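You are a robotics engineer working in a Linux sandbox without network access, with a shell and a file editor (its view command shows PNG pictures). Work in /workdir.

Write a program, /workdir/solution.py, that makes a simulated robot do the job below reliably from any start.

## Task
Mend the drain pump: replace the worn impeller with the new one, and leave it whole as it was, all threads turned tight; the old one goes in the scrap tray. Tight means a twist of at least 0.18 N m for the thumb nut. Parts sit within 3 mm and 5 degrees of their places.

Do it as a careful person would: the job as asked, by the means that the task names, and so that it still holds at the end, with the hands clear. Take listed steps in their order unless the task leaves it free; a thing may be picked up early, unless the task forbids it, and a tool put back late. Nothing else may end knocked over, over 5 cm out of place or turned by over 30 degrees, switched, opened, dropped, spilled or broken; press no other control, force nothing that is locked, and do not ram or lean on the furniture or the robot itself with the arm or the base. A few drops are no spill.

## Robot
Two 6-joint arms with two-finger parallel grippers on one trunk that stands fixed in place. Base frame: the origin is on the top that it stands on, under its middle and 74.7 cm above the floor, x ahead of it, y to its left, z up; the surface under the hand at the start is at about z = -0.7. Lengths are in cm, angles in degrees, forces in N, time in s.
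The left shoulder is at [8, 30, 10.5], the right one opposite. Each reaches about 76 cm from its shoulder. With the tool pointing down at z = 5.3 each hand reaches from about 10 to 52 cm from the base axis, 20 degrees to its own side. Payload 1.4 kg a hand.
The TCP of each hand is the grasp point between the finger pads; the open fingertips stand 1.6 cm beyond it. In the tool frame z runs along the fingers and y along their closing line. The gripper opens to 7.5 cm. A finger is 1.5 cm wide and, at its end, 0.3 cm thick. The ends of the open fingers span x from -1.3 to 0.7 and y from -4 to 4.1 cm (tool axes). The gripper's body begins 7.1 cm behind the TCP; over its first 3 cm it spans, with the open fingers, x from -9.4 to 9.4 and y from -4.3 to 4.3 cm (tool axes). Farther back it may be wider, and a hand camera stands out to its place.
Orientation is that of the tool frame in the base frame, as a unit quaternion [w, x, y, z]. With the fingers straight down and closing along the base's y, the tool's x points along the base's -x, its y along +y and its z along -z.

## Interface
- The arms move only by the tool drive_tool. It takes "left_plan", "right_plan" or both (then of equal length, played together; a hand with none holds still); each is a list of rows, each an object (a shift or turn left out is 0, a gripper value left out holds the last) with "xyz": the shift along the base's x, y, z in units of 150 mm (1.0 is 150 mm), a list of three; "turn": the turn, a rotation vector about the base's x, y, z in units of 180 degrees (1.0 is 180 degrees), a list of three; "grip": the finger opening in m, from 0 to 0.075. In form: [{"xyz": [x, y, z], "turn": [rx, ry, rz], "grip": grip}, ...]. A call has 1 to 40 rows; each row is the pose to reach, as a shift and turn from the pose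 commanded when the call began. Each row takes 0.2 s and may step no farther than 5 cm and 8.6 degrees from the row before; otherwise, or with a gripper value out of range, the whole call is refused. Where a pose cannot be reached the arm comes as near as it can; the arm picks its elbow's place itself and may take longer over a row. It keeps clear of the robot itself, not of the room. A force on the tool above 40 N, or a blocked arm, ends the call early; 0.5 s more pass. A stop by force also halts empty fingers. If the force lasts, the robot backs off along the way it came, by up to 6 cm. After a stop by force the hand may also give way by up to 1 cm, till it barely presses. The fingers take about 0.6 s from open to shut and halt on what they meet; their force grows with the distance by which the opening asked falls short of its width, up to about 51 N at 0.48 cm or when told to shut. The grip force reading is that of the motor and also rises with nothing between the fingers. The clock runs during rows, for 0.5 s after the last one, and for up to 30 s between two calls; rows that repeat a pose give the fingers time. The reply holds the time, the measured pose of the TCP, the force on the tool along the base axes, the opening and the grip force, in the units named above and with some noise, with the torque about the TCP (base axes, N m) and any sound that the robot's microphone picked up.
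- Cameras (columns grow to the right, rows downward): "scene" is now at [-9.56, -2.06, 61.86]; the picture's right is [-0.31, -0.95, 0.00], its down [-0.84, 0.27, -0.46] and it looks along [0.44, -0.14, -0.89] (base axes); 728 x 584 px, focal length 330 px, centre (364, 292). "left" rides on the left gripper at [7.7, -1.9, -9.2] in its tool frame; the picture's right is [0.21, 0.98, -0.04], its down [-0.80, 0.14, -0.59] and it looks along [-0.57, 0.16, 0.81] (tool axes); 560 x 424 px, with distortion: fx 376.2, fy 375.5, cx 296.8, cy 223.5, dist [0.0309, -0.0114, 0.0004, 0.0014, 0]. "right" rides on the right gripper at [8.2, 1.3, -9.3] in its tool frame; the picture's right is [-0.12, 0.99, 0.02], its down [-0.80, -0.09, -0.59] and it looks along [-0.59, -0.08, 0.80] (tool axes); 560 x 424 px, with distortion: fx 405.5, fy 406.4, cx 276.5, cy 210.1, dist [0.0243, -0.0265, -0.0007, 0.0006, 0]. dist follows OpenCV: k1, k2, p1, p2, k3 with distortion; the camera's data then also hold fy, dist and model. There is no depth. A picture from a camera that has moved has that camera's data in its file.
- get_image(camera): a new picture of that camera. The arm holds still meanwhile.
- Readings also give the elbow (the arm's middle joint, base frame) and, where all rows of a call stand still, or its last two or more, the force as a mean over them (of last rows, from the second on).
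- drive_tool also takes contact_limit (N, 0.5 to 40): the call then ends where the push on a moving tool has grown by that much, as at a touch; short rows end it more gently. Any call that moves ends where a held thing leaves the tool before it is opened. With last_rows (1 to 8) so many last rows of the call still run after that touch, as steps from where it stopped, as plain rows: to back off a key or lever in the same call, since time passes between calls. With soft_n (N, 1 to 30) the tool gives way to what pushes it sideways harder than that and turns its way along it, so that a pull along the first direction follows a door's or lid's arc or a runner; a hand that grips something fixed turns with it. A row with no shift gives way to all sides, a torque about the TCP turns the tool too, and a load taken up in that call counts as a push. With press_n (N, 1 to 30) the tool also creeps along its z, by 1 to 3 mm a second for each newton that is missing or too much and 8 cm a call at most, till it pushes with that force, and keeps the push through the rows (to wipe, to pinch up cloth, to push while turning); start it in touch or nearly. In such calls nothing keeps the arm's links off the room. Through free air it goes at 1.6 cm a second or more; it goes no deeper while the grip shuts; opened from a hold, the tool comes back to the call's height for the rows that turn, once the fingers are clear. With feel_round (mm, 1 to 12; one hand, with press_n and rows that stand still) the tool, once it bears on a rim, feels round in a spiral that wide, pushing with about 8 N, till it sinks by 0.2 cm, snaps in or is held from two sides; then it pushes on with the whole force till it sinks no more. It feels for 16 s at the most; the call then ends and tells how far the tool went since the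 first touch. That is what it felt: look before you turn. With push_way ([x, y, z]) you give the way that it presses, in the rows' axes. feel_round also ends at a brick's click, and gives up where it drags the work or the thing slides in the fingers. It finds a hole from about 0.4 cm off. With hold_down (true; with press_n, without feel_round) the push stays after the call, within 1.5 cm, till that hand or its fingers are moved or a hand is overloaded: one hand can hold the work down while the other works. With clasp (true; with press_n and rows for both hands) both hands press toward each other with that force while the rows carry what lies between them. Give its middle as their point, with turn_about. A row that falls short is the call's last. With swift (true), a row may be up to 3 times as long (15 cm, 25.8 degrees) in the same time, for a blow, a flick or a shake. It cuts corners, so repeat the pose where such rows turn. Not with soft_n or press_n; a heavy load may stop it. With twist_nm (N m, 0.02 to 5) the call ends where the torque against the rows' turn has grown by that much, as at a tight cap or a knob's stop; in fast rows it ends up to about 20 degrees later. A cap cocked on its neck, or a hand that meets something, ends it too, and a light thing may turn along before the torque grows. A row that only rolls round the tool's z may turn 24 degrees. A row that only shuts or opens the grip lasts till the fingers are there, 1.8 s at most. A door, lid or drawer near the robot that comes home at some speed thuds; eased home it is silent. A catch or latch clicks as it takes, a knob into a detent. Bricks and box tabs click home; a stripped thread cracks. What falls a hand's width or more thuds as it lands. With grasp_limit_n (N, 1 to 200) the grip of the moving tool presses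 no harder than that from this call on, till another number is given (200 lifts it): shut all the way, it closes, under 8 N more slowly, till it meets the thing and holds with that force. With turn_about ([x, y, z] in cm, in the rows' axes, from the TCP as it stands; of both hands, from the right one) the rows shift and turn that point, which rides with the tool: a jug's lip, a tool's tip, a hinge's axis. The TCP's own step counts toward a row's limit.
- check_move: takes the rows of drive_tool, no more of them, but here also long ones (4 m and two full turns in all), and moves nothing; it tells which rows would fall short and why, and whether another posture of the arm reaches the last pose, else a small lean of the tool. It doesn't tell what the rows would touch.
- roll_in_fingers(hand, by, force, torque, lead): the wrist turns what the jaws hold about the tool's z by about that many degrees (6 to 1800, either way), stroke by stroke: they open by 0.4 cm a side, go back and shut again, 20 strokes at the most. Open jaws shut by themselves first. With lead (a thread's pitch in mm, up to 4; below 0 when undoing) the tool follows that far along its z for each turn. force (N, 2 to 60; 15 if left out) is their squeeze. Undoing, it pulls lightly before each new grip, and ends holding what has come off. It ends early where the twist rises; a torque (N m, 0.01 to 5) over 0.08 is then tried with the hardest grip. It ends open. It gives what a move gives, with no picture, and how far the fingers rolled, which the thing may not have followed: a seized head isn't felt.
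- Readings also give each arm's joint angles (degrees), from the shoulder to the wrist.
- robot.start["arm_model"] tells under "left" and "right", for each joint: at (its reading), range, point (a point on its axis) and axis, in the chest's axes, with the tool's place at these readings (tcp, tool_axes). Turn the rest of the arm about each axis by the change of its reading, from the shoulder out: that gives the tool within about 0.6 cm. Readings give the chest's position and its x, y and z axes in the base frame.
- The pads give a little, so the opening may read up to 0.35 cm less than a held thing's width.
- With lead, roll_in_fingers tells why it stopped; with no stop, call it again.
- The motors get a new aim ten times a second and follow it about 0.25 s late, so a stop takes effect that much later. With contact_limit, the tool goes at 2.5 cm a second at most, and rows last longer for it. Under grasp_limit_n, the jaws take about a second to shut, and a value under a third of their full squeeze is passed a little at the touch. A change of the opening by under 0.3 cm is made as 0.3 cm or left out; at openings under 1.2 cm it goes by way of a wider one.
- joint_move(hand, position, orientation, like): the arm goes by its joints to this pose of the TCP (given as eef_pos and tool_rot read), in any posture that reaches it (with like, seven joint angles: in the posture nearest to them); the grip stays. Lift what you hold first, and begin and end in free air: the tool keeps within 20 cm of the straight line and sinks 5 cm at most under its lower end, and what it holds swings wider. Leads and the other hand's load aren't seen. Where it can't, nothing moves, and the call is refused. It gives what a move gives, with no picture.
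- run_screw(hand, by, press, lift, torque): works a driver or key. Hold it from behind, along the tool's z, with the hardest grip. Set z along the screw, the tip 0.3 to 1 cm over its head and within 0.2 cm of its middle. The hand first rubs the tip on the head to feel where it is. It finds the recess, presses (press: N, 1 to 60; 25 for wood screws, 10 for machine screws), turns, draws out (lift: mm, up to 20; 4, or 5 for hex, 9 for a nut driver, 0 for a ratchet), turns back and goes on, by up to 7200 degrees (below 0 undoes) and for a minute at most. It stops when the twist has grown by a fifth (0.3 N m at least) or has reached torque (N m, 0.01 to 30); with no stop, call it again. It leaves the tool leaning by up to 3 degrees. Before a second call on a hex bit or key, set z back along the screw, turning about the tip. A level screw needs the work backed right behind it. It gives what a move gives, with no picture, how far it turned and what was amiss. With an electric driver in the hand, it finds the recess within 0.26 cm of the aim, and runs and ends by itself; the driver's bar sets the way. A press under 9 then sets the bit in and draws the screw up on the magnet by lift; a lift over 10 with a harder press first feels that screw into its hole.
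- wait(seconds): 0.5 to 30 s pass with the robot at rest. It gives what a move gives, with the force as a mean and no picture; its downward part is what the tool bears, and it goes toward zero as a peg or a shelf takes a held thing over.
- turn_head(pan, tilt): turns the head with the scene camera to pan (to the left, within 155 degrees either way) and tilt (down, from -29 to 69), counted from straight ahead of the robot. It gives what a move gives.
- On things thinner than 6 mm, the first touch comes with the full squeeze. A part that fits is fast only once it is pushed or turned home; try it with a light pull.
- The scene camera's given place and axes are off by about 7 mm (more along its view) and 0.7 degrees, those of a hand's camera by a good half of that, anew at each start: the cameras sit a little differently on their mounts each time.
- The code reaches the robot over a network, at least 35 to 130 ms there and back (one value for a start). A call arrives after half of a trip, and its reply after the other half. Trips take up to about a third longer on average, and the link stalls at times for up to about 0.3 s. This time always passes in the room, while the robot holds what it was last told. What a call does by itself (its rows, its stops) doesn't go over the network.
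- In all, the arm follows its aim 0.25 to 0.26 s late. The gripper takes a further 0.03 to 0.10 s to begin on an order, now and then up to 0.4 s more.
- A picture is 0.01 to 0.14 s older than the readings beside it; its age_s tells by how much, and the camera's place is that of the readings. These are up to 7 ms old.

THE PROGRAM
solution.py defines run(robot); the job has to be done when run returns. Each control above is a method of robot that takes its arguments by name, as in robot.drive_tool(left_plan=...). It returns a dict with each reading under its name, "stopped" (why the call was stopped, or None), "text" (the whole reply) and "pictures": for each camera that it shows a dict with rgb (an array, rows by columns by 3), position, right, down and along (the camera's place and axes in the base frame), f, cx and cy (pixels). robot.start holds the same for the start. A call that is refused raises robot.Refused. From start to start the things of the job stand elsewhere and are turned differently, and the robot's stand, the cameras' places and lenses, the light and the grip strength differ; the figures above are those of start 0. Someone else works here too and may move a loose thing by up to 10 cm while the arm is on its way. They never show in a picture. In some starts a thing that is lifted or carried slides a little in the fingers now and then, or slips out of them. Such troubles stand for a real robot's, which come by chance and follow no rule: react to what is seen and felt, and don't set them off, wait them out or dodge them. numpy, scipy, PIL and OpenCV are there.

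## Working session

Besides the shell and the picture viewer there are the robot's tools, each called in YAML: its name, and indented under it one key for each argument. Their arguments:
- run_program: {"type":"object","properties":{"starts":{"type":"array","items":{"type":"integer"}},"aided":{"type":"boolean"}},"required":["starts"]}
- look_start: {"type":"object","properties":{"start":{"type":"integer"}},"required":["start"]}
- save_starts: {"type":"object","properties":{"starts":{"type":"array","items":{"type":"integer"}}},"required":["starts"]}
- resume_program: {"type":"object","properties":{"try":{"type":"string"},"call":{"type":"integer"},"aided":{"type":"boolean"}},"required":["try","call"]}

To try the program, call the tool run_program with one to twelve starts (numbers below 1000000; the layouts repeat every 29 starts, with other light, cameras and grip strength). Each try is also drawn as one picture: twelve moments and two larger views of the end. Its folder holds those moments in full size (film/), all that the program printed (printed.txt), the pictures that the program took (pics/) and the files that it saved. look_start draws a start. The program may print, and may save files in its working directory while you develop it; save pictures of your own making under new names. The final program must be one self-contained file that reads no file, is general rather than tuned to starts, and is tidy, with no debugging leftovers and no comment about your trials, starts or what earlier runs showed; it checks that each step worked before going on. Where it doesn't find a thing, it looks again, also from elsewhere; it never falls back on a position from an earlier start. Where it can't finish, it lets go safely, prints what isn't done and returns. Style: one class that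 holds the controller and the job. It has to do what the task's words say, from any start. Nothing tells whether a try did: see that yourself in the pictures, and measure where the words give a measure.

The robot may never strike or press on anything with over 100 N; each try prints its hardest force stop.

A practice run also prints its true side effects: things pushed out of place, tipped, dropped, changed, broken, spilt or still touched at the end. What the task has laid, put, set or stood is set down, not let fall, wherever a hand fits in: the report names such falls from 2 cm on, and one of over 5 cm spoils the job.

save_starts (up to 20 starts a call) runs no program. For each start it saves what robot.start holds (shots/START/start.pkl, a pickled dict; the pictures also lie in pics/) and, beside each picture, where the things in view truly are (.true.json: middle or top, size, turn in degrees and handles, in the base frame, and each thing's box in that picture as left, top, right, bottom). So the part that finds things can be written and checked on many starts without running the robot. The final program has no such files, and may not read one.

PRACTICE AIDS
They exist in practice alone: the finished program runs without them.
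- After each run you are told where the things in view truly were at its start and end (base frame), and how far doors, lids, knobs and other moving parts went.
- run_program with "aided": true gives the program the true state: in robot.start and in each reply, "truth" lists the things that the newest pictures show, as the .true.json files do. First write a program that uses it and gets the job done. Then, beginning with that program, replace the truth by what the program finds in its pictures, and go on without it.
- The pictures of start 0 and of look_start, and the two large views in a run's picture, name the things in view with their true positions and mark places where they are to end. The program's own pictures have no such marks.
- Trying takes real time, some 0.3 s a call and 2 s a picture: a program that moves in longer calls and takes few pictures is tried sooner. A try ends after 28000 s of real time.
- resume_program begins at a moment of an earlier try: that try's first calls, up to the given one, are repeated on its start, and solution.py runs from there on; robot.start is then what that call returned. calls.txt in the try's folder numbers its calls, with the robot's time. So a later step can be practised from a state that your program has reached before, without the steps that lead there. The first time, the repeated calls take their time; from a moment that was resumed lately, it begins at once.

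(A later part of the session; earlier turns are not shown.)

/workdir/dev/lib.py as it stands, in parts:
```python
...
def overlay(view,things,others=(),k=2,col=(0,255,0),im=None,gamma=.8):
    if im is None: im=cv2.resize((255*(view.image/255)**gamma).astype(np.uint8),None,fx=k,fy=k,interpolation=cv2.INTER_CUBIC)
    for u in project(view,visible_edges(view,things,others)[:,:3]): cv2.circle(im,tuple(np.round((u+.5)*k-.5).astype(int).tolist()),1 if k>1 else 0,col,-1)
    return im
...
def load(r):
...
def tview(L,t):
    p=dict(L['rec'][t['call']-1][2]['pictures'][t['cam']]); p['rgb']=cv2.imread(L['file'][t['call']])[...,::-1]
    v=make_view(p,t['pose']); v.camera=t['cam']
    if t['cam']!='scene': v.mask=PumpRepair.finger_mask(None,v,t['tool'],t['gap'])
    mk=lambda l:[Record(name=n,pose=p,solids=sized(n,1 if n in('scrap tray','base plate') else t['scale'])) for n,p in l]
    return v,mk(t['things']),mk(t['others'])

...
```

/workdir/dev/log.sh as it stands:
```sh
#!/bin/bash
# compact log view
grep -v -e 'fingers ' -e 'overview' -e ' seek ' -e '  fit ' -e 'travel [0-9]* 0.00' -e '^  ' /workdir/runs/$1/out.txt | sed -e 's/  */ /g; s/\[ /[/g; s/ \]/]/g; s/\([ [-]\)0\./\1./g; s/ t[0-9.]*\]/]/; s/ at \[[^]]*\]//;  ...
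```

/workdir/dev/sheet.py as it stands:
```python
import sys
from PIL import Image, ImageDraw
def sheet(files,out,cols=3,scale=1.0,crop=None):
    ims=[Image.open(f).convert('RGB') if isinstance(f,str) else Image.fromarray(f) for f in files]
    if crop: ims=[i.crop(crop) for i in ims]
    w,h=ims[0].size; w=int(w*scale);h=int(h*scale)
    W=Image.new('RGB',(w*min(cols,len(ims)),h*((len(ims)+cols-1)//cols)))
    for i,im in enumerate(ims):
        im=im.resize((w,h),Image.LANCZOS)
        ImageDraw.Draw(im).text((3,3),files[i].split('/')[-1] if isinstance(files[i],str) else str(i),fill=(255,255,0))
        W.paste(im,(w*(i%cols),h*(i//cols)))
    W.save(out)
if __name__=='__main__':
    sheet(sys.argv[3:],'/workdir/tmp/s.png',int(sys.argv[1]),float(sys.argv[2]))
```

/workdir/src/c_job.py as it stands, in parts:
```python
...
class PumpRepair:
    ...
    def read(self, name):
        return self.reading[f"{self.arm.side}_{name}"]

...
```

run_program:
  starts: [1,2,4,5,6,7,8,9,13,17,18,28]
  aided: true

```text
start 1: the program ran to its end; ended at 687 s after 426 calls; force stops 0; side effects: none; picture: runs/022_start1/film.png
truly, at the start (base frame, cm): new impeller middle [10.9, -2.1, 0.2], turned 164.0 degrees; pump housing middle [19.7, -14.2, 7.6], turned -85.0 degrees; clamp bar middle [21.2, -14.1, 8.3], turned -85.0 degrees; thumb nut middle [20.8, -9.2, 9.1], turned 155.0 degrees; thumb nut middle [21.5, -19.0, 9.1], turned -115.0 degrees; scrap top [29.0, -37.8, -0.5], turned -91.0 degrees; scrap tray middle [29.0, -37.8, 0.6], turned -91.0 degrees; dust filter middle [48.7, -46.0, -0.1], turned -23.0 degrees; leaflet middle [48.1, -3.7, 13.3], turned -97.0 degrees; trim sleeve middle [4.3, -48.3, 2.0], turned -36.0 degrees
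truly, at the end (base frame, cm): pump housing middle [19.7, -14.2, 7.6], turned -86.0 degrees; clamp bar middle [21.1, -14.1, 8.3], turned -86.0 degrees; thumb nut middle [20.8, -9.2, 9.0], turned 45.0 degrees; thumb nut middle [21.5, -19.0, 9.0], turned -57.0 degrees; worn impeller middle [29.1, -35.9, 0.6], turned -85.0 degrees; scrap top [29.0, -37.7, -0.5], turned -91.0 degrees; scrap tray middle [29.0, -37.7, 0.6], turned -91.0 degrees; trim sleeve middle [4.3, -48.3, 2.0], turned -36.0 degrees; dust filter middle [48.7, -46.0, -0.1], turned -23.0 degrees; leaflet middle [48.1, -3.7, 13.3], turned -97.0 degrees

start 2: the program ran to its end; ended at 663 s after 394 calls; force stops 0; side effects: none; picture: runs/022_start2/film.png
truly, at the start (base frame, cm): new impeller middle [0.8, 9.5, 1.3], turned -104.0 degrees; pump housing middle [12.9, -8.8, 9.2], turned -86.0 degrees; clamp bar middle [14.5, -8.7, 10.0], turned -86.0 degrees; thumb nut middle [14.2, -3.3, 10.9], turned -38.0 degrees; thumb nut middle [14.9, -14.1, 10.9], turned 92.0 degrees; scrap top [21.8, -36.3, 0.4], turned -90.0 degrees; dust filter middle [36.4, -38.4, 0.9], turned -103.0 degrees; scrap tray middle [21.8, -36.3, 1.5], turned -90.0 degrees; leaflet middle [39.0, -3.5, 12.8], turned -101.0 degrees; trim sleeve middle [-0.2, -42.0, 2.9], turned -100.0 degrees
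truly, at the end (base frame, cm): pump housing middle [12.9, -8.8, 9.2], turned -87.0 degrees; clamp bar middle [14.5, -8.6, 10.0], turned -87.0 degrees; thumb nut middle [14.2, -3.3, 10.8], turned 61.0 degrees; thumb nut middle [14.9, -14.1, 10.8], turned 102.0 degrees; worn impeller middle [21.5, -34.4, 1.7], turned -168.0 degrees; scrap top [21.8, -36.3, 0.4], turned -90.0 degrees; scrap tray middle [21.8, -36.3, 1.5], turned -90.0 degrees; dust filter middle [36.4, -38.4, 0.9], turned -103.0 degrees; trim sleeve middle [-0.2, -42.0, 2.9], turned -100.0 degrees; leaflet middle [39.0, -3.5, 12.8], turned -101.0 degrees

start 4: the program ran to its end; ended at 714 s after 427 calls; force stops 0; side effects: none; picture: runs/022_start4/film.png
truly, at the start (base frame, cm): new impeller middle [17.3, 5.3, 0.9], turned -124.0 degrees; pump housing middle [17.5, -10.6, 8.3], turned -83.0 degrees; clamp bar middle [19.0, -10.4, 9.0], turned -83.0 degrees; thumb nut middle [18.4, -5.5, 9.9], turned 158.0 degrees; thumb nut middle [19.6, -15.4, 9.8], turned -83.0 degrees; scrap top [27.9, -37.5, 0.1], turned -79.0 degrees; dust filter middle [48.2, -40.1, 0.6], turned -99.0 degrees; scrap tray middle [27.9, -37.5, 1.2], turned -79.0 degrees; leaflet middle [41.1, 1.1, 13.2], turned -100.0 degrees; trim sleeve middle [3.2, -45.5, 2.6], turned -109.0 degrees
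truly, at the end (base frame, cm): pump housing middle [17.5, -10.6, 8.3], turned -83.0 degrees; clamp bar middle [19.0, -10.4, 9.0], turned -84.0 degrees; thumb nut middle [18.4, -5.5, 9.8], turned 47.0 degrees; thumb nut middle [19.6, -15.4, 9.8], turned 6.0 degrees; worn impeller middle [27.8, -37.6, 1.3], turned -154.0 degrees; scrap top [27.9, -37.5, 0.1], turned -79.0 degrees; scrap tray middle [27.9, -37.5, 1.2], turned -79.0 degrees; leaflet middle [41.1, 1.1, 13.2], turned -100.0 degrees; trim sleeve middle [3.2, -45.5, 2.6], turned -109.0 degrees; dust filter middle [48.2, -40.1, 0.6], turned -99.0 degrees

start 5: the program ran to its end; ended at 1049 s after 673 calls; force stops 0; side effects: none; picture: runs/022_start5/film.png
truly, at the start (base frame, cm): new impeller middle [30.3, -21.8, 0.5], turned -130.0 degrees; pump housing middle [27.7, -35.7, 7.9], turned -49.0 degrees; clamp bar middle [28.8, -34.7, 8.6], turned -49.0 degrees; thumb nut middle [25.6, -31.0, 9.3], turned -49.0 degrees; thumb nut middle [32.1, -38.4, 9.4], turned -155.0 degrees; scrap top [39.5, -45.2, -0.2], turned 38.0 degrees; scrap tray middle [39.5, -45.2, 0.9], turned 38.0 degrees; leaflet middle [47.1, -9.8, 12.8], turned -37.0 degrees; dust filter middle [72.9, -42.1, 0.2], turned 8.0 degrees; trim sleeve middle [42.1, -67.3, 2.3], turned -2.0 degrees
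truly, at the end (base frame, cm): pump housing middle [28.3, -36.1, 7.9], turned -25.0 degrees; clamp bar middle [28.9, -34.6, 8.6], turned -49.0 degrees; thumb nut middle [25.6, -31.0, 9.3], turned -80.0 degrees; thumb nut middle [32.1, -38.4, 9.3], turned 45.0 degrees; worn impeller middle [41.0, -43.9, 0.9], turned -83.0 degrees; scrap tray middle [39.5, -45.2, 0.9], turned 38.0 degrees; leaflet middle [47.1, -9.8, 12.8], turned -37.0 degrees; trim sleeve middle [42.1, -67.3, 2.3], turned -2.0 degrees
Mishap: the housing doesn't go on.
Mishap: the housing doesn't go on.
Mishap: the housing doesn't go on.

start 6: the program ran to its end; ended at 390 s after 277 calls; force stops 0; side effects: none; picture: runs/022_start6/film.png
truly, at the start (base frame, cm): new impeller middle [9.0, -11.3, 0.4], turned -160.0 degrees; pump housing middle [19.2, -11.0, 7.7], turned -79.0 degrees; clamp bar middle [20.6, -10.8, 8.4], turned -79.0 degrees; thumb nut middle [19.8, -6.0, 9.3], turned 51.0 degrees; thumb nut middle [21.5, -15.6, 9.3], turned -35.0 degrees; scrap top [30.9, -37.9, -0.3], turned -76.0 degrees; scrap tray middle [30.9, -37.9, 0.8], turned -76.0 degrees; dust filter middle [51.5, -35.5, 0.1], turned -58.0 degrees; leaflet middle [38.8, -1.2, 11.7], turned -64.0 degrees; trim sleeve middle [12.4, -44.6, 2.2], turned -100.0 degrees
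truly, at the end (base frame, cm): new impeller middle [9.0, -11.3, 0.4], turned -160.0 degrees; pump housing middle [19.2, -11.1, 7.7], turned -81.0 degrees; clamp bar middle [19.6, -5.4, 5.6], turned -30.0 degrees; thumb nut middle [26.9, -23.7, 0.2], turned -27.0 degrees; thumb nut middle [11.9, 0.1, 0.2], turned 151.0 degrees; scrap top [30.9, -37.9, -0.3], turned -76.0 degrees; leaflet middle [38.8, -1.2, 11.7], turned -64.0 degrees
Mishap: the clamp bar slipped out of the fingers.
Mishap: the clamp bar is not to be seen.
Mishap: the clamp bar is not to be seen.
Mishap: the clamp bar is not to be seen.
solution.py:370: RuntimeWarning: invalid value encountered in cast
  cv2.fillConvexPoly(layer, cv2.convexHull(np.rint(pixels * 8).astype(np.int32)), 1, shift=3)
solution.py:837: RuntimeWarning: invalid value encountered in cast
  cv2.circle(view.mask, project(view, [centre])[0].astype(int).tolist(),
CRASH w, centre)), 1, -1)
    ~~~^^^^^^^^^^^^^^^^^^^^^^^^^^^^^^^^^^^^^^^^^^^^
ValueError: cannot convert float NaN to integer

start 7: the program ran to its end; ended at 675 s after 408 calls; force stops 0; side effects: none; picture: runs/022_start7/film.png
truly, at the start (base frame, cm): new impeller middle [26.9, 20.0, 0.4], turned 129.0 degrees; pump housing middle [15.6, 10.1, 7.7], turned -98.0 degrees; clamp bar middle [17.0, 9.9, 8.4], turned -98.0 degrees; thumb nut middle [17.7, 14.8, 9.3], turned -179.0 degrees; thumb nut middle [16.4, 5.1, 9.2], turned -98.0 degrees; scrap top [19.0, -15.2, -0.4], turned -92.0 degrees; dust filter middle [35.3, -27.9, 0.1], turned -50.0 degrees; leaflet middle [46.5, 15.9, 13.3], turned -96.0 degrees; scrap tray middle [19.0, -15.2, 0.7], turned -92.0 degrees
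truly, at the end (base frame, cm): pump housing middle [15.5, 10.2, 7.7], turned -98.0 degrees; clamp bar middle [17.0, 10.0, 8.4], turned -98.0 degrees; thumb nut middle [17.7, 14.8, 9.2], turned 41.0 degrees; thumb nut middle [16.4, 5.1, 9.2], turned -44.0 degrees; worn impeller middle [19.3, -13.3, 0.8], turned -123.0 degrees; scrap top [19.0, -15.2, -0.4], turned -92.0 degrees; dust filter middle [35.3, -27.9, 0.1], turned -50.0 degrees; leaflet middle [46.5, 15.9, 13.3], turned -96.0 degrees; scrap tray middle [19.0, -15.2, 0.7], turned -92.0 degrees

start 8: the program ran to its end; ended at 804 s after 459 calls; force stops 0; side effects: none; picture: runs/022_start8/film.png
truly, at the start (base frame, cm): new impeller middle [8.7, 0.0, 0.3], turned -6.0 degrees; pump housing middle [16.6, -14.8, 8.2], turned -89.0 degrees; clamp bar middle [18.2, -14.7, 9.0], turned -89.0 degrees; thumb nut middle [18.2, -9.4, 9.8], turned -6.0 degrees; thumb nut middle [18.3, -20.1, 9.8], turned 32.0 degrees; scrap top [25.1, -41.6, -0.5], turned -103.0 degrees; scrap tray middle [25.1, -41.6, 0.6], turned -103.0 degrees; dust filter middle [43.1, -49.6, 0.0], turned -22.0 degrees; leaflet middle [38.1, -9.4, 13.3], turned -88.0 degrees; trim sleeve middle [-1.5, -49.7, 2.0], turned -119.0 degrees
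truly, at the end (base frame, cm): pump housing middle [16.6, -14.8, 8.2], turned -90.0 degrees; clamp bar middle [18.2, -14.8, 9.0], turned -90.0 degrees; thumb nut middle [18.2, -9.4, 9.8], turned 106.0 degrees; thumb nut middle [18.3, -20.1, 9.8], turned -100.0 degrees; worn impeller middle [24.7, -43.4, 0.7], turned 137.0 degrees; scrap top [25.1, -41.6, -0.5], turned -103.0 degrees; scrap tray middle [25.1, -41.6, 0.6], turned -103.0 degrees; leaflet middle [38.1, -9.4, 13.3], turned -88.0 degrees; dust filter middle [43.1, -49.6, 0.0], turned -22.0 degrees; trim sleeve middle [-1.5, -49.7, 2.0], turned -119.0 degrees
Mishap: the fingers didn't close on the thumb nut.
Mishap: the fingers didn't close on the thumb nut.
Mishap: stopped in row 7 (right hand): the held thing left the tool; the commanded pose is now the measured one.

start 9: the program ran to its end; ended at 729 s after 430 calls; force stops 0; side effects: none; picture: runs/022_start9/film.png
truly, at the start (base frame, cm): new impeller middle [11.1, 1.5, 0.9], turned 67.0 degrees; pump housing middle [13.4, -13.6, 8.9], turned -96.0 degrees; clamp bar middle [15.0, -13.8, 9.7], turned -96.0 degrees; thumb nut middle [15.7, -8.4, 10.6], turned -129.0 degrees; thumb nut middle [14.4, -19.2, 10.6], turned -147.0 degrees; dust filter middle [39.2, -49.8, 0.5], turned -65.0 degrees; leaflet middle [43.2, -7.2, 12.3], turned -114.0 degrees; scrap tray middle [17.7, -42.2, 1.2], turned -93.0 degrees
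truly, at the end (base frame, cm): pump housing middle [13.4, -13.6, 8.9], turned -96.0 degrees; clamp bar middle [15.0, -13.7, 9.7], turned -96.0 degrees; thumb nut middle [15.7, -8.4, 10.5], turned -41.0 degrees; thumb nut middle [14.4, -19.2, 10.5], turned 0.0 degrees; worn impeller middle [17.5, -44.3, 1.3], turned 163.0 degrees; scrap top [17.7, -42.2, 0.1], turned -93.0 degrees; scrap tray middle [17.7, -42.2, 1.2], turned -93.0 degrees; dust filter middle [39.2, -49.8, 0.5], turned -65.0 degrees; leaflet middle [43.2, -7.2, 12.3], turned -114.0 degrees; trim sleeve middle [-8.1, -42.9, 2.6], turned -66.0 degrees

start 13: the program ran to its end; ended at 685 s after 416 calls; force stops 0; side effects: none; picture: runs/022_start13/film.png
truly, at the start (base frame, cm): new impeller middle [15.1, -22.6, 0.7], turned 55.0 degrees; pump housing middle [18.5, -9.5, 7.9], turned -80.0 degrees; clamp bar middle [19.9, -9.2, 8.6], turned -80.0 degrees; thumb nut middle [19.1, -4.5, 9.3], turned -80.0 degrees; thumb nut middle [20.7, -14.0, 9.3], turned -80.0 degrees; scrap top [30.6, -35.8, 0.0], turned -72.0 degrees; dust filter middle [45.5, -32.2, 0.4], turned -100.0 degrees; scrap tray middle [30.6, -35.8, 1.1], turned -72.0 degrees; leaflet middle [44.4, 1.5, 12.7], turned -61.0 degrees; trim sleeve middle [5.8, -46.1, 2.5], turned -38.0 degrees
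truly, at the end (base frame, cm): pump housing middle [18.4, -9.5, 7.9], turned -81.0 degrees; clamp bar middle [19.8, -9.2, 8.6], turned -80.0 degrees; thumb nut middle [19.1, -4.5, 9.3], turned 116.0 degrees; thumb nut middle [20.7, -14.0, 9.3], turned -176.0 degrees; worn impeller middle [29.9, -34.0, 1.1], turned -147.0 degrees; scrap top [30.6, -35.8, 0.0], turned -72.0 degrees; scrap tray middle [30.6, -35.8, 1.1], turned -72.0 degrees; dust filter middle [45.5, -32.2, 0.4], turned -100.0 degrees; leaflet middle [44.4, 1.5, 12.7], turned -61.0 degrees; trim sleeve middle [5.8, -46.1, 2.5], turned -38.0 degrees

start 17: the program ran to its end; ended at 673 s after 405 calls; force stops 0; side effects: none; picture: runs/022_start17/film.png
truly, at the start (base frame, cm): new impeller middle [17.0, -0.3, 0.5], turned 153.0 degrees; pump housing middle [16.3, -16.1, 8.4], turned -98.0 degrees; clamp bar middle [17.9, -16.3, 9.2], turned -98.0 degrees; thumb nut middle [18.7, -11.0, 10.2], turned 22.0 degrees; thumb nut middle [17.1, -21.7, 10.0], turned -98.0 degrees; leaflet middle [45.5, -22.7, 11.7], turned -86.0 degrees; scrap tray middle [19.8, -44.7, 0.7], turned -101.0 degrees; dust filter middle [38.6, -56.2, 0.1], turned -98.0 degrees; trim sleeve middle [-1.4, -46.0, 2.1], turned -57.0 degrees
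truly, at the end (base frame, cm): pump housing middle [16.3, -16.1, 8.4], turned -98.0 degrees; clamp bar middle [17.8, -16.4, 9.2], turned -99.0 degrees; thumb nut middle [18.7, -11.0, 10.0], turned -1.0 degrees; thumb nut middle [17.1, -21.7, 10.0], turned 53.0 degrees; worn impeller middle [20.2, -42.8, 0.9], turned 166.0 degrees; scrap top [19.8, -44.7, -0.4], turned -101.0 degrees; leaflet middle [45.5, -22.7, 11.7], turned -86.0 degrees; scrap tray middle [19.8, -44.7, 0.7], turned -101.0 degrees; dust filter middle [38.6, -56.2, 0.1], turned -98.0 degrees; trim sleeve middle [-1.4, -46.0, 2.1], turned -57.0 degrees

start 18: the program ran to its end; ended at 746 s after 447 calls; force stops 0; side effects: none; picture: runs/022_start18/film.png
truly, at the start (base frame, cm): new impeller middle [27.0, 35.5, 0.9], turned 65.0 degrees; pump housing middle [17.2, 12.2, 8.1], turned -91.0 degrees; clamp bar middle [18.7, 12.1, 8.8], turned -91.0 degrees; thumb nut middle [18.8, 17.0, 9.6], turned 24.0 degrees; thumb nut middle [18.6, 7.3, 9.6], turned -133.0 degrees; scrap top [24.3, -13.5, 0.2], turned -86.0 degrees; dust filter middle [36.0, -24.7, 0.6], turned -111.0 degrees; leaflet middle [49.7, 15.1, 12.8], turned -107.0 degrees; scrap tray middle [24.3, -13.5, 1.3], turned -86.0 degrees; trim sleeve middle [-1.5, -17.7, 2.7], turned -136.0 degrees
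truly, at the end (base frame, cm): pump housing middle [17.2, 12.2, 8.1], turned -92.0 degrees; clamp bar middle [18.6, 12.1, 8.8], turned -91.0 degrees; shaft clip middle [18.7, 12.1, 8.3], turned -107.0 degrees; thumb nut middle [18.8, 17.0, 9.6], turned -170.0 degrees; thumb nut middle [18.6, 7.3, 9.6], turned -1.0 degrees; worn impeller middle [24.2, -11.5, 1.3], turned -146.0 degrees; scrap top [24.3, -13.5, 0.2], turned -86.0 degrees; dust filter middle [36.0, -24.7, 0.6], turned -111.0 degrees; scrap tray middle [24.3, -13.5, 1.3], turned -86.0 degrees; leaflet middle [49.7, 15.1, 12.8], turned -107.0 degrees; trim sleeve middle [-1.5, -17.7, 2.7], turned -136.0 degrees
Mishap: the clamp bar slipped out of the fingers.

start 28: the program ran to its end; ended at 657 s after 400 calls; force stops 0; side effects: none; picture: runs/022_start28/film.png
truly, at the start (base frame, cm): new impeller middle [10.6, 12.7, 0.8], turned 33.0 degrees; pump housing middle [13.5, -6.4, 8.3], turned -82.0 degrees; clamp bar middle [15.0, -6.2, 9.0], turned -82.0 degrees; thumb nut middle [14.3, -1.3, 9.8], turned -157.0 degrees; thumb nut middle [15.7, -11.2, 9.9], turned 32.0 degrees; scrap top [24.4, -30.8, 0.1], turned -70.0 degrees; dust filter middle [41.4, -30.6, 0.5], turned -50.0 degrees; scrap tray middle [24.4, -30.8, 1.2], turned -70.0 degrees; leaflet middle [39.9, 0.7, 12.4], turned -91.0 degrees; trim sleeve middle [-0.9, -40.1, 2.6], turned -123.0 degrees
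truly, at the end (base frame, cm): pump housing middle [13.4, -6.4, 8.3], turned -82.0 degrees; clamp bar middle [14.9, -6.2, 9.0], turned -82.0 degrees; thumb nut middle [14.3, -1.3, 9.7], turned 25.0 degrees; thumb nut middle [15.7, -11.2, 9.7], turned -17.0 degrees; worn impeller middle [23.8, -29.0, 1.2], turned -175.0 degrees; scrap top [24.4, -30.8, 0.1], turned -70.0 degrees; scrap tray middle [24.4, -30.8, 1.2], turned -70.0 degrees; dust filter middle [41.4, -30.6, 0.5], turned -50.0 degrees; leaflet middle [39.9, 0.7, 12.4], turned -91.0 degrees; trim sleeve middle [-0.9, -40.1, 2.6], turned -123.0 degrees
```

```bash
cd /workdir; bash dev/log.sh 022_start5 140 | grep -e solve -e housing -e MISHAP | sed 's/housing //' | awk 'NR==7||(NR>7&&NR<26)||/MISHAP|seated|follow/' ; echo == 8; bash dev/log.sh 022_start8 170 | grep -B3 MISHAP;  echo == 6; bash dev/log.sh 022_start6 170 | grep -B3 -m1 MISHAP; echo == 18;  bash dev/log.sh 022_start18 170 | grep -B3 -A2 -m1 'thing the tool\|MISHAP'
```

```text
[18] solve [.09 .64 .39 .95 -1. -1.41] [.5 .14 -.03] [.02 -1.05] .95 rms [.48 1.21]
[142] === STEP lay_down
[150] hold .67 .72 [-.18 -.01 5.32] [.05 -.02] err [1.93 1.96 .11] yaw 130.8/-49.0 tilt .2/0
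[151] spot 828 [30. -55.] 2.51 34.66
[153] hold .57 .62 [-.2 -. 5.32] [.28 -.27] err [.71 -2.94 .13] yaw 19.9/-160.0 tilt .7/0
[156] down [30.03 -54.98 -.47] -.38
[159] follow .71 [-.01 .02 .07] err [.58 -2.98 .18] yaw 15.0/-160.0 tilt .5/0
[240] === STEP mount
[242] follow .73 [.07 -.04 -.03] err [.48 -3.05 .15] yaw 8.3/-160.0 tilt .5/0
[245] follow .71 [-.07 . -.01] err [.45 -3.05 .14] yaw 10.4/-160.0 tilt .5/0
[248] hold .65 .67 [-.3 -. 5.38] [-.09 -.25] err [.41 -2.98 .06] yaw 9.8/-160.0 tilt .8/0
[250] hold .72 .74 [-.28 . 5.36] [-.11 -.2] err [2.02 2.19 .1] yaw 130.4/-39.0 tilt .4/0
[255] hold .74 .76 [-.28 -. 5.35] [-.1 -.21] err [1.89 2.09 .08] yaw 130.9/-39.0 tilt .4/0
[255] line up [-.1 -.13 .12] [.08 .08 .05]
[258] hold .75 .76 [-.27 . 5.33] [-.13 -.3] err [1.99 2.07 .14] yaw 130.4/-39.0 tilt .2/0
[258] line up [.07 .02 -.16] [.24 -.22 -.43]
[259] ease .49 .12 [.1 .27 1.12] [.6, 1.2, 5.6]
[265] hold .76 .76 [-.27 . 5.32] [-.14 -.22] err [1.93 2.02 .19] yaw 130.7/-38.0 tilt .4/0
[265] line up [.01 -.07 .02] [-.3 -.19 .1]
[292] MISHAP the doesn't go on ['mount', 'slide_on'] [27.94 -34.68 11.42]
[302] follow .73 [.06 .15 .07] err [1.03 -2.67 .2] yaw 19.7/-148.0 tilt .4/0
[304] follow .74 [-.01 -.05 .01] err [.92 -2.75 .21] yaw 15.6/-148.0 tilt .5/0
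[308] follow .71 [-.05 -.01 -.05] err [.89 -2.76 .16] yaw 16.4/-148.0 tilt .5/0
[357] MISHAP the doesn't go on ['mount', 'slide_on'] [28.75 -35.07 11.34]
[367] follow .74 [.03 .13 .07] err [1.25 -2.51 .22] yaw 23.9/-142.0 tilt .5/0
[369] follow .71 [-.08 -.06 -.05] err [1.13 -2.59 .18] yaw 21.9/-142.0 tilt .5/0
[372] follow .71 [.01 -.07 -.03] err [1.09 -2.67 .15] yaw 20.1/-142.0 tilt .5/0
[444] MISHAP the doesn't go on ['mount', 'slide_on'] [28.58 -35.16 11.4]
[454] follow .74 [-.01 .08 .04] err [1.21 -2.62 .21] yaw 22.6/-142.0 tilt .4/0
[456] follow .72 [.04 -.01 -.01] err [1.18 -2.66 .2] yaw 19.5/-142.0 tilt .5/0
[460] follow .72 [.05 .02 -.04] err [1.15 -2.66 .16] yaw 16.7/-142.0 tilt .5/0
[509] seated .81 [-.02 -.02 -.] [-.15 .13 -1.5] err [1.5 2.35 .14] yaw 130.8/-25.0 tilt .0/0
== 8
[35] stroke 252
[44] stroke 252
[71] !! drive_tool ['stopped in row 7 (right hand): the held thing the tool; the commanded pose is now the measured one']
[71] MISHAP stopped in row 7 (right hand): the held thing the tool; the commanded pose is now the measured one ['take', 'unscrew', 'swing', 'drive'] [16.52 -19.58 13.09]
== 6
[165] !! drive_tool ['right hand out of reach, approached as far as the arm can: row 1 (row 1: joint 4 at its end (1 is at the shoulder); short by 1.1 cm and .0 degrees)'
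[167] inspect clamp bar [9. 36. -.52]
[168] !! drive_tool ['right hand out of reach, approached as far as the arm can: row 2 (row 2: joint 4 at its end (1 is at the shoulder); short by 3.3 cm and 3.0 degrees)
[168] MISHAP the clamp bar is not to be seen ['take', 'reach_for', 'find'] [26.1 -7.15 30.61]
== 18
[268] === STEP clamp bar mount
[270] follow clamp bar .75 [.08 -.11 -.03] err [-.01 .11 .09] yaw -.6/-1.0 tilt .2/0
[274] follow clamp bar .74 [-.02 .02 .01] err [-.03 .13 .1] yaw -.6/-1.0 tilt .1/0
[276] !! drive_tool ['stopped in row 7 (left hand): the held thing the tool; the commanded pose is now the measured one']
[280] found clamp bar err [-.16 .14 .14] yaw -.7/-1.0 tilt .1/0
[282] follow clamp bar .74 [.05 . -.06] err [-.12 .14 .08] yaw -1.1/-1.0 tilt .3/0
```

```bash
cd /workdir && sed -i "s/-e 'fingers '/-e '] fingers '/" dev/log.sh; cat > tmp/b11.py <<'E'
exec(open('dev/lib.py').read())
L=load('022_start5'); T=[t for t in L['tr'] if t['things'][0][0]=='housing']
ims=[overlay(*tview(L,t),k=1) for t in (T[-3],T[-1])]
L=load('022_start6'); n=[n for n,(c,k,r) in enumerate(L['rec'],1) if c=='wait' or 'left the tool' in r['text']][0]; print(n)
for m in range(n-4,n+5):
    c,k,rep=L['rec'][m-1]; print(m,c,len(k.get('right_plan',[])),rep.get('right_eef_pos'),rep.get('right_finger_gap'),(rep.get('stopped') or '')[:20],[(t['centre'],t['tilt']) for t in L['tru'][m] if t['name']=='clamp bar'])
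F=[f for m,f in L['file'].items() if m>n and 'right' in f]
ims+=[cv2.imread(F[i])[...,::-1] for i in (0,1,3,5)]
sheet(ims,'tmp/s.png',3,.85)
E
python tmp/b11.py
```

```text
131
127 drive_tool 1 [21.22, -10.65, 9.99] 3.87  [([20.7, -10.8, 8.4], 0)]
128 drive_tool 10 [21.32, -10.6, 13.56] 3.87  [([20.8, -10.6, 12.0], 0)]
129 get_image 0 None None  [([20.8, -10.6, 12.0], 0)]
130 get_image 0 None None  [([20.8, -10.6, 12.0], 0)]
131 drive_tool 10 [19.49, 2.33, 15.04] 0.0 stopped in row 5 (ri [([19.6, -5.4, 5.6], 53)]
132 drive_tool 1 [19.5, 2.32, 15.03] 5.44  [([19.6, -5.4, 5.6], 53)]
133 drive_tool 1 [19.5, 2.32, 15.03] 5.44  [([19.6, -5.4, 5.6], 53)]
134 get_image 0 None None  [([19.6, -5.4, 5.6], 53)]
135 get_image 0 None None  [([19.6, -5.4, 5.6], 53)]
```

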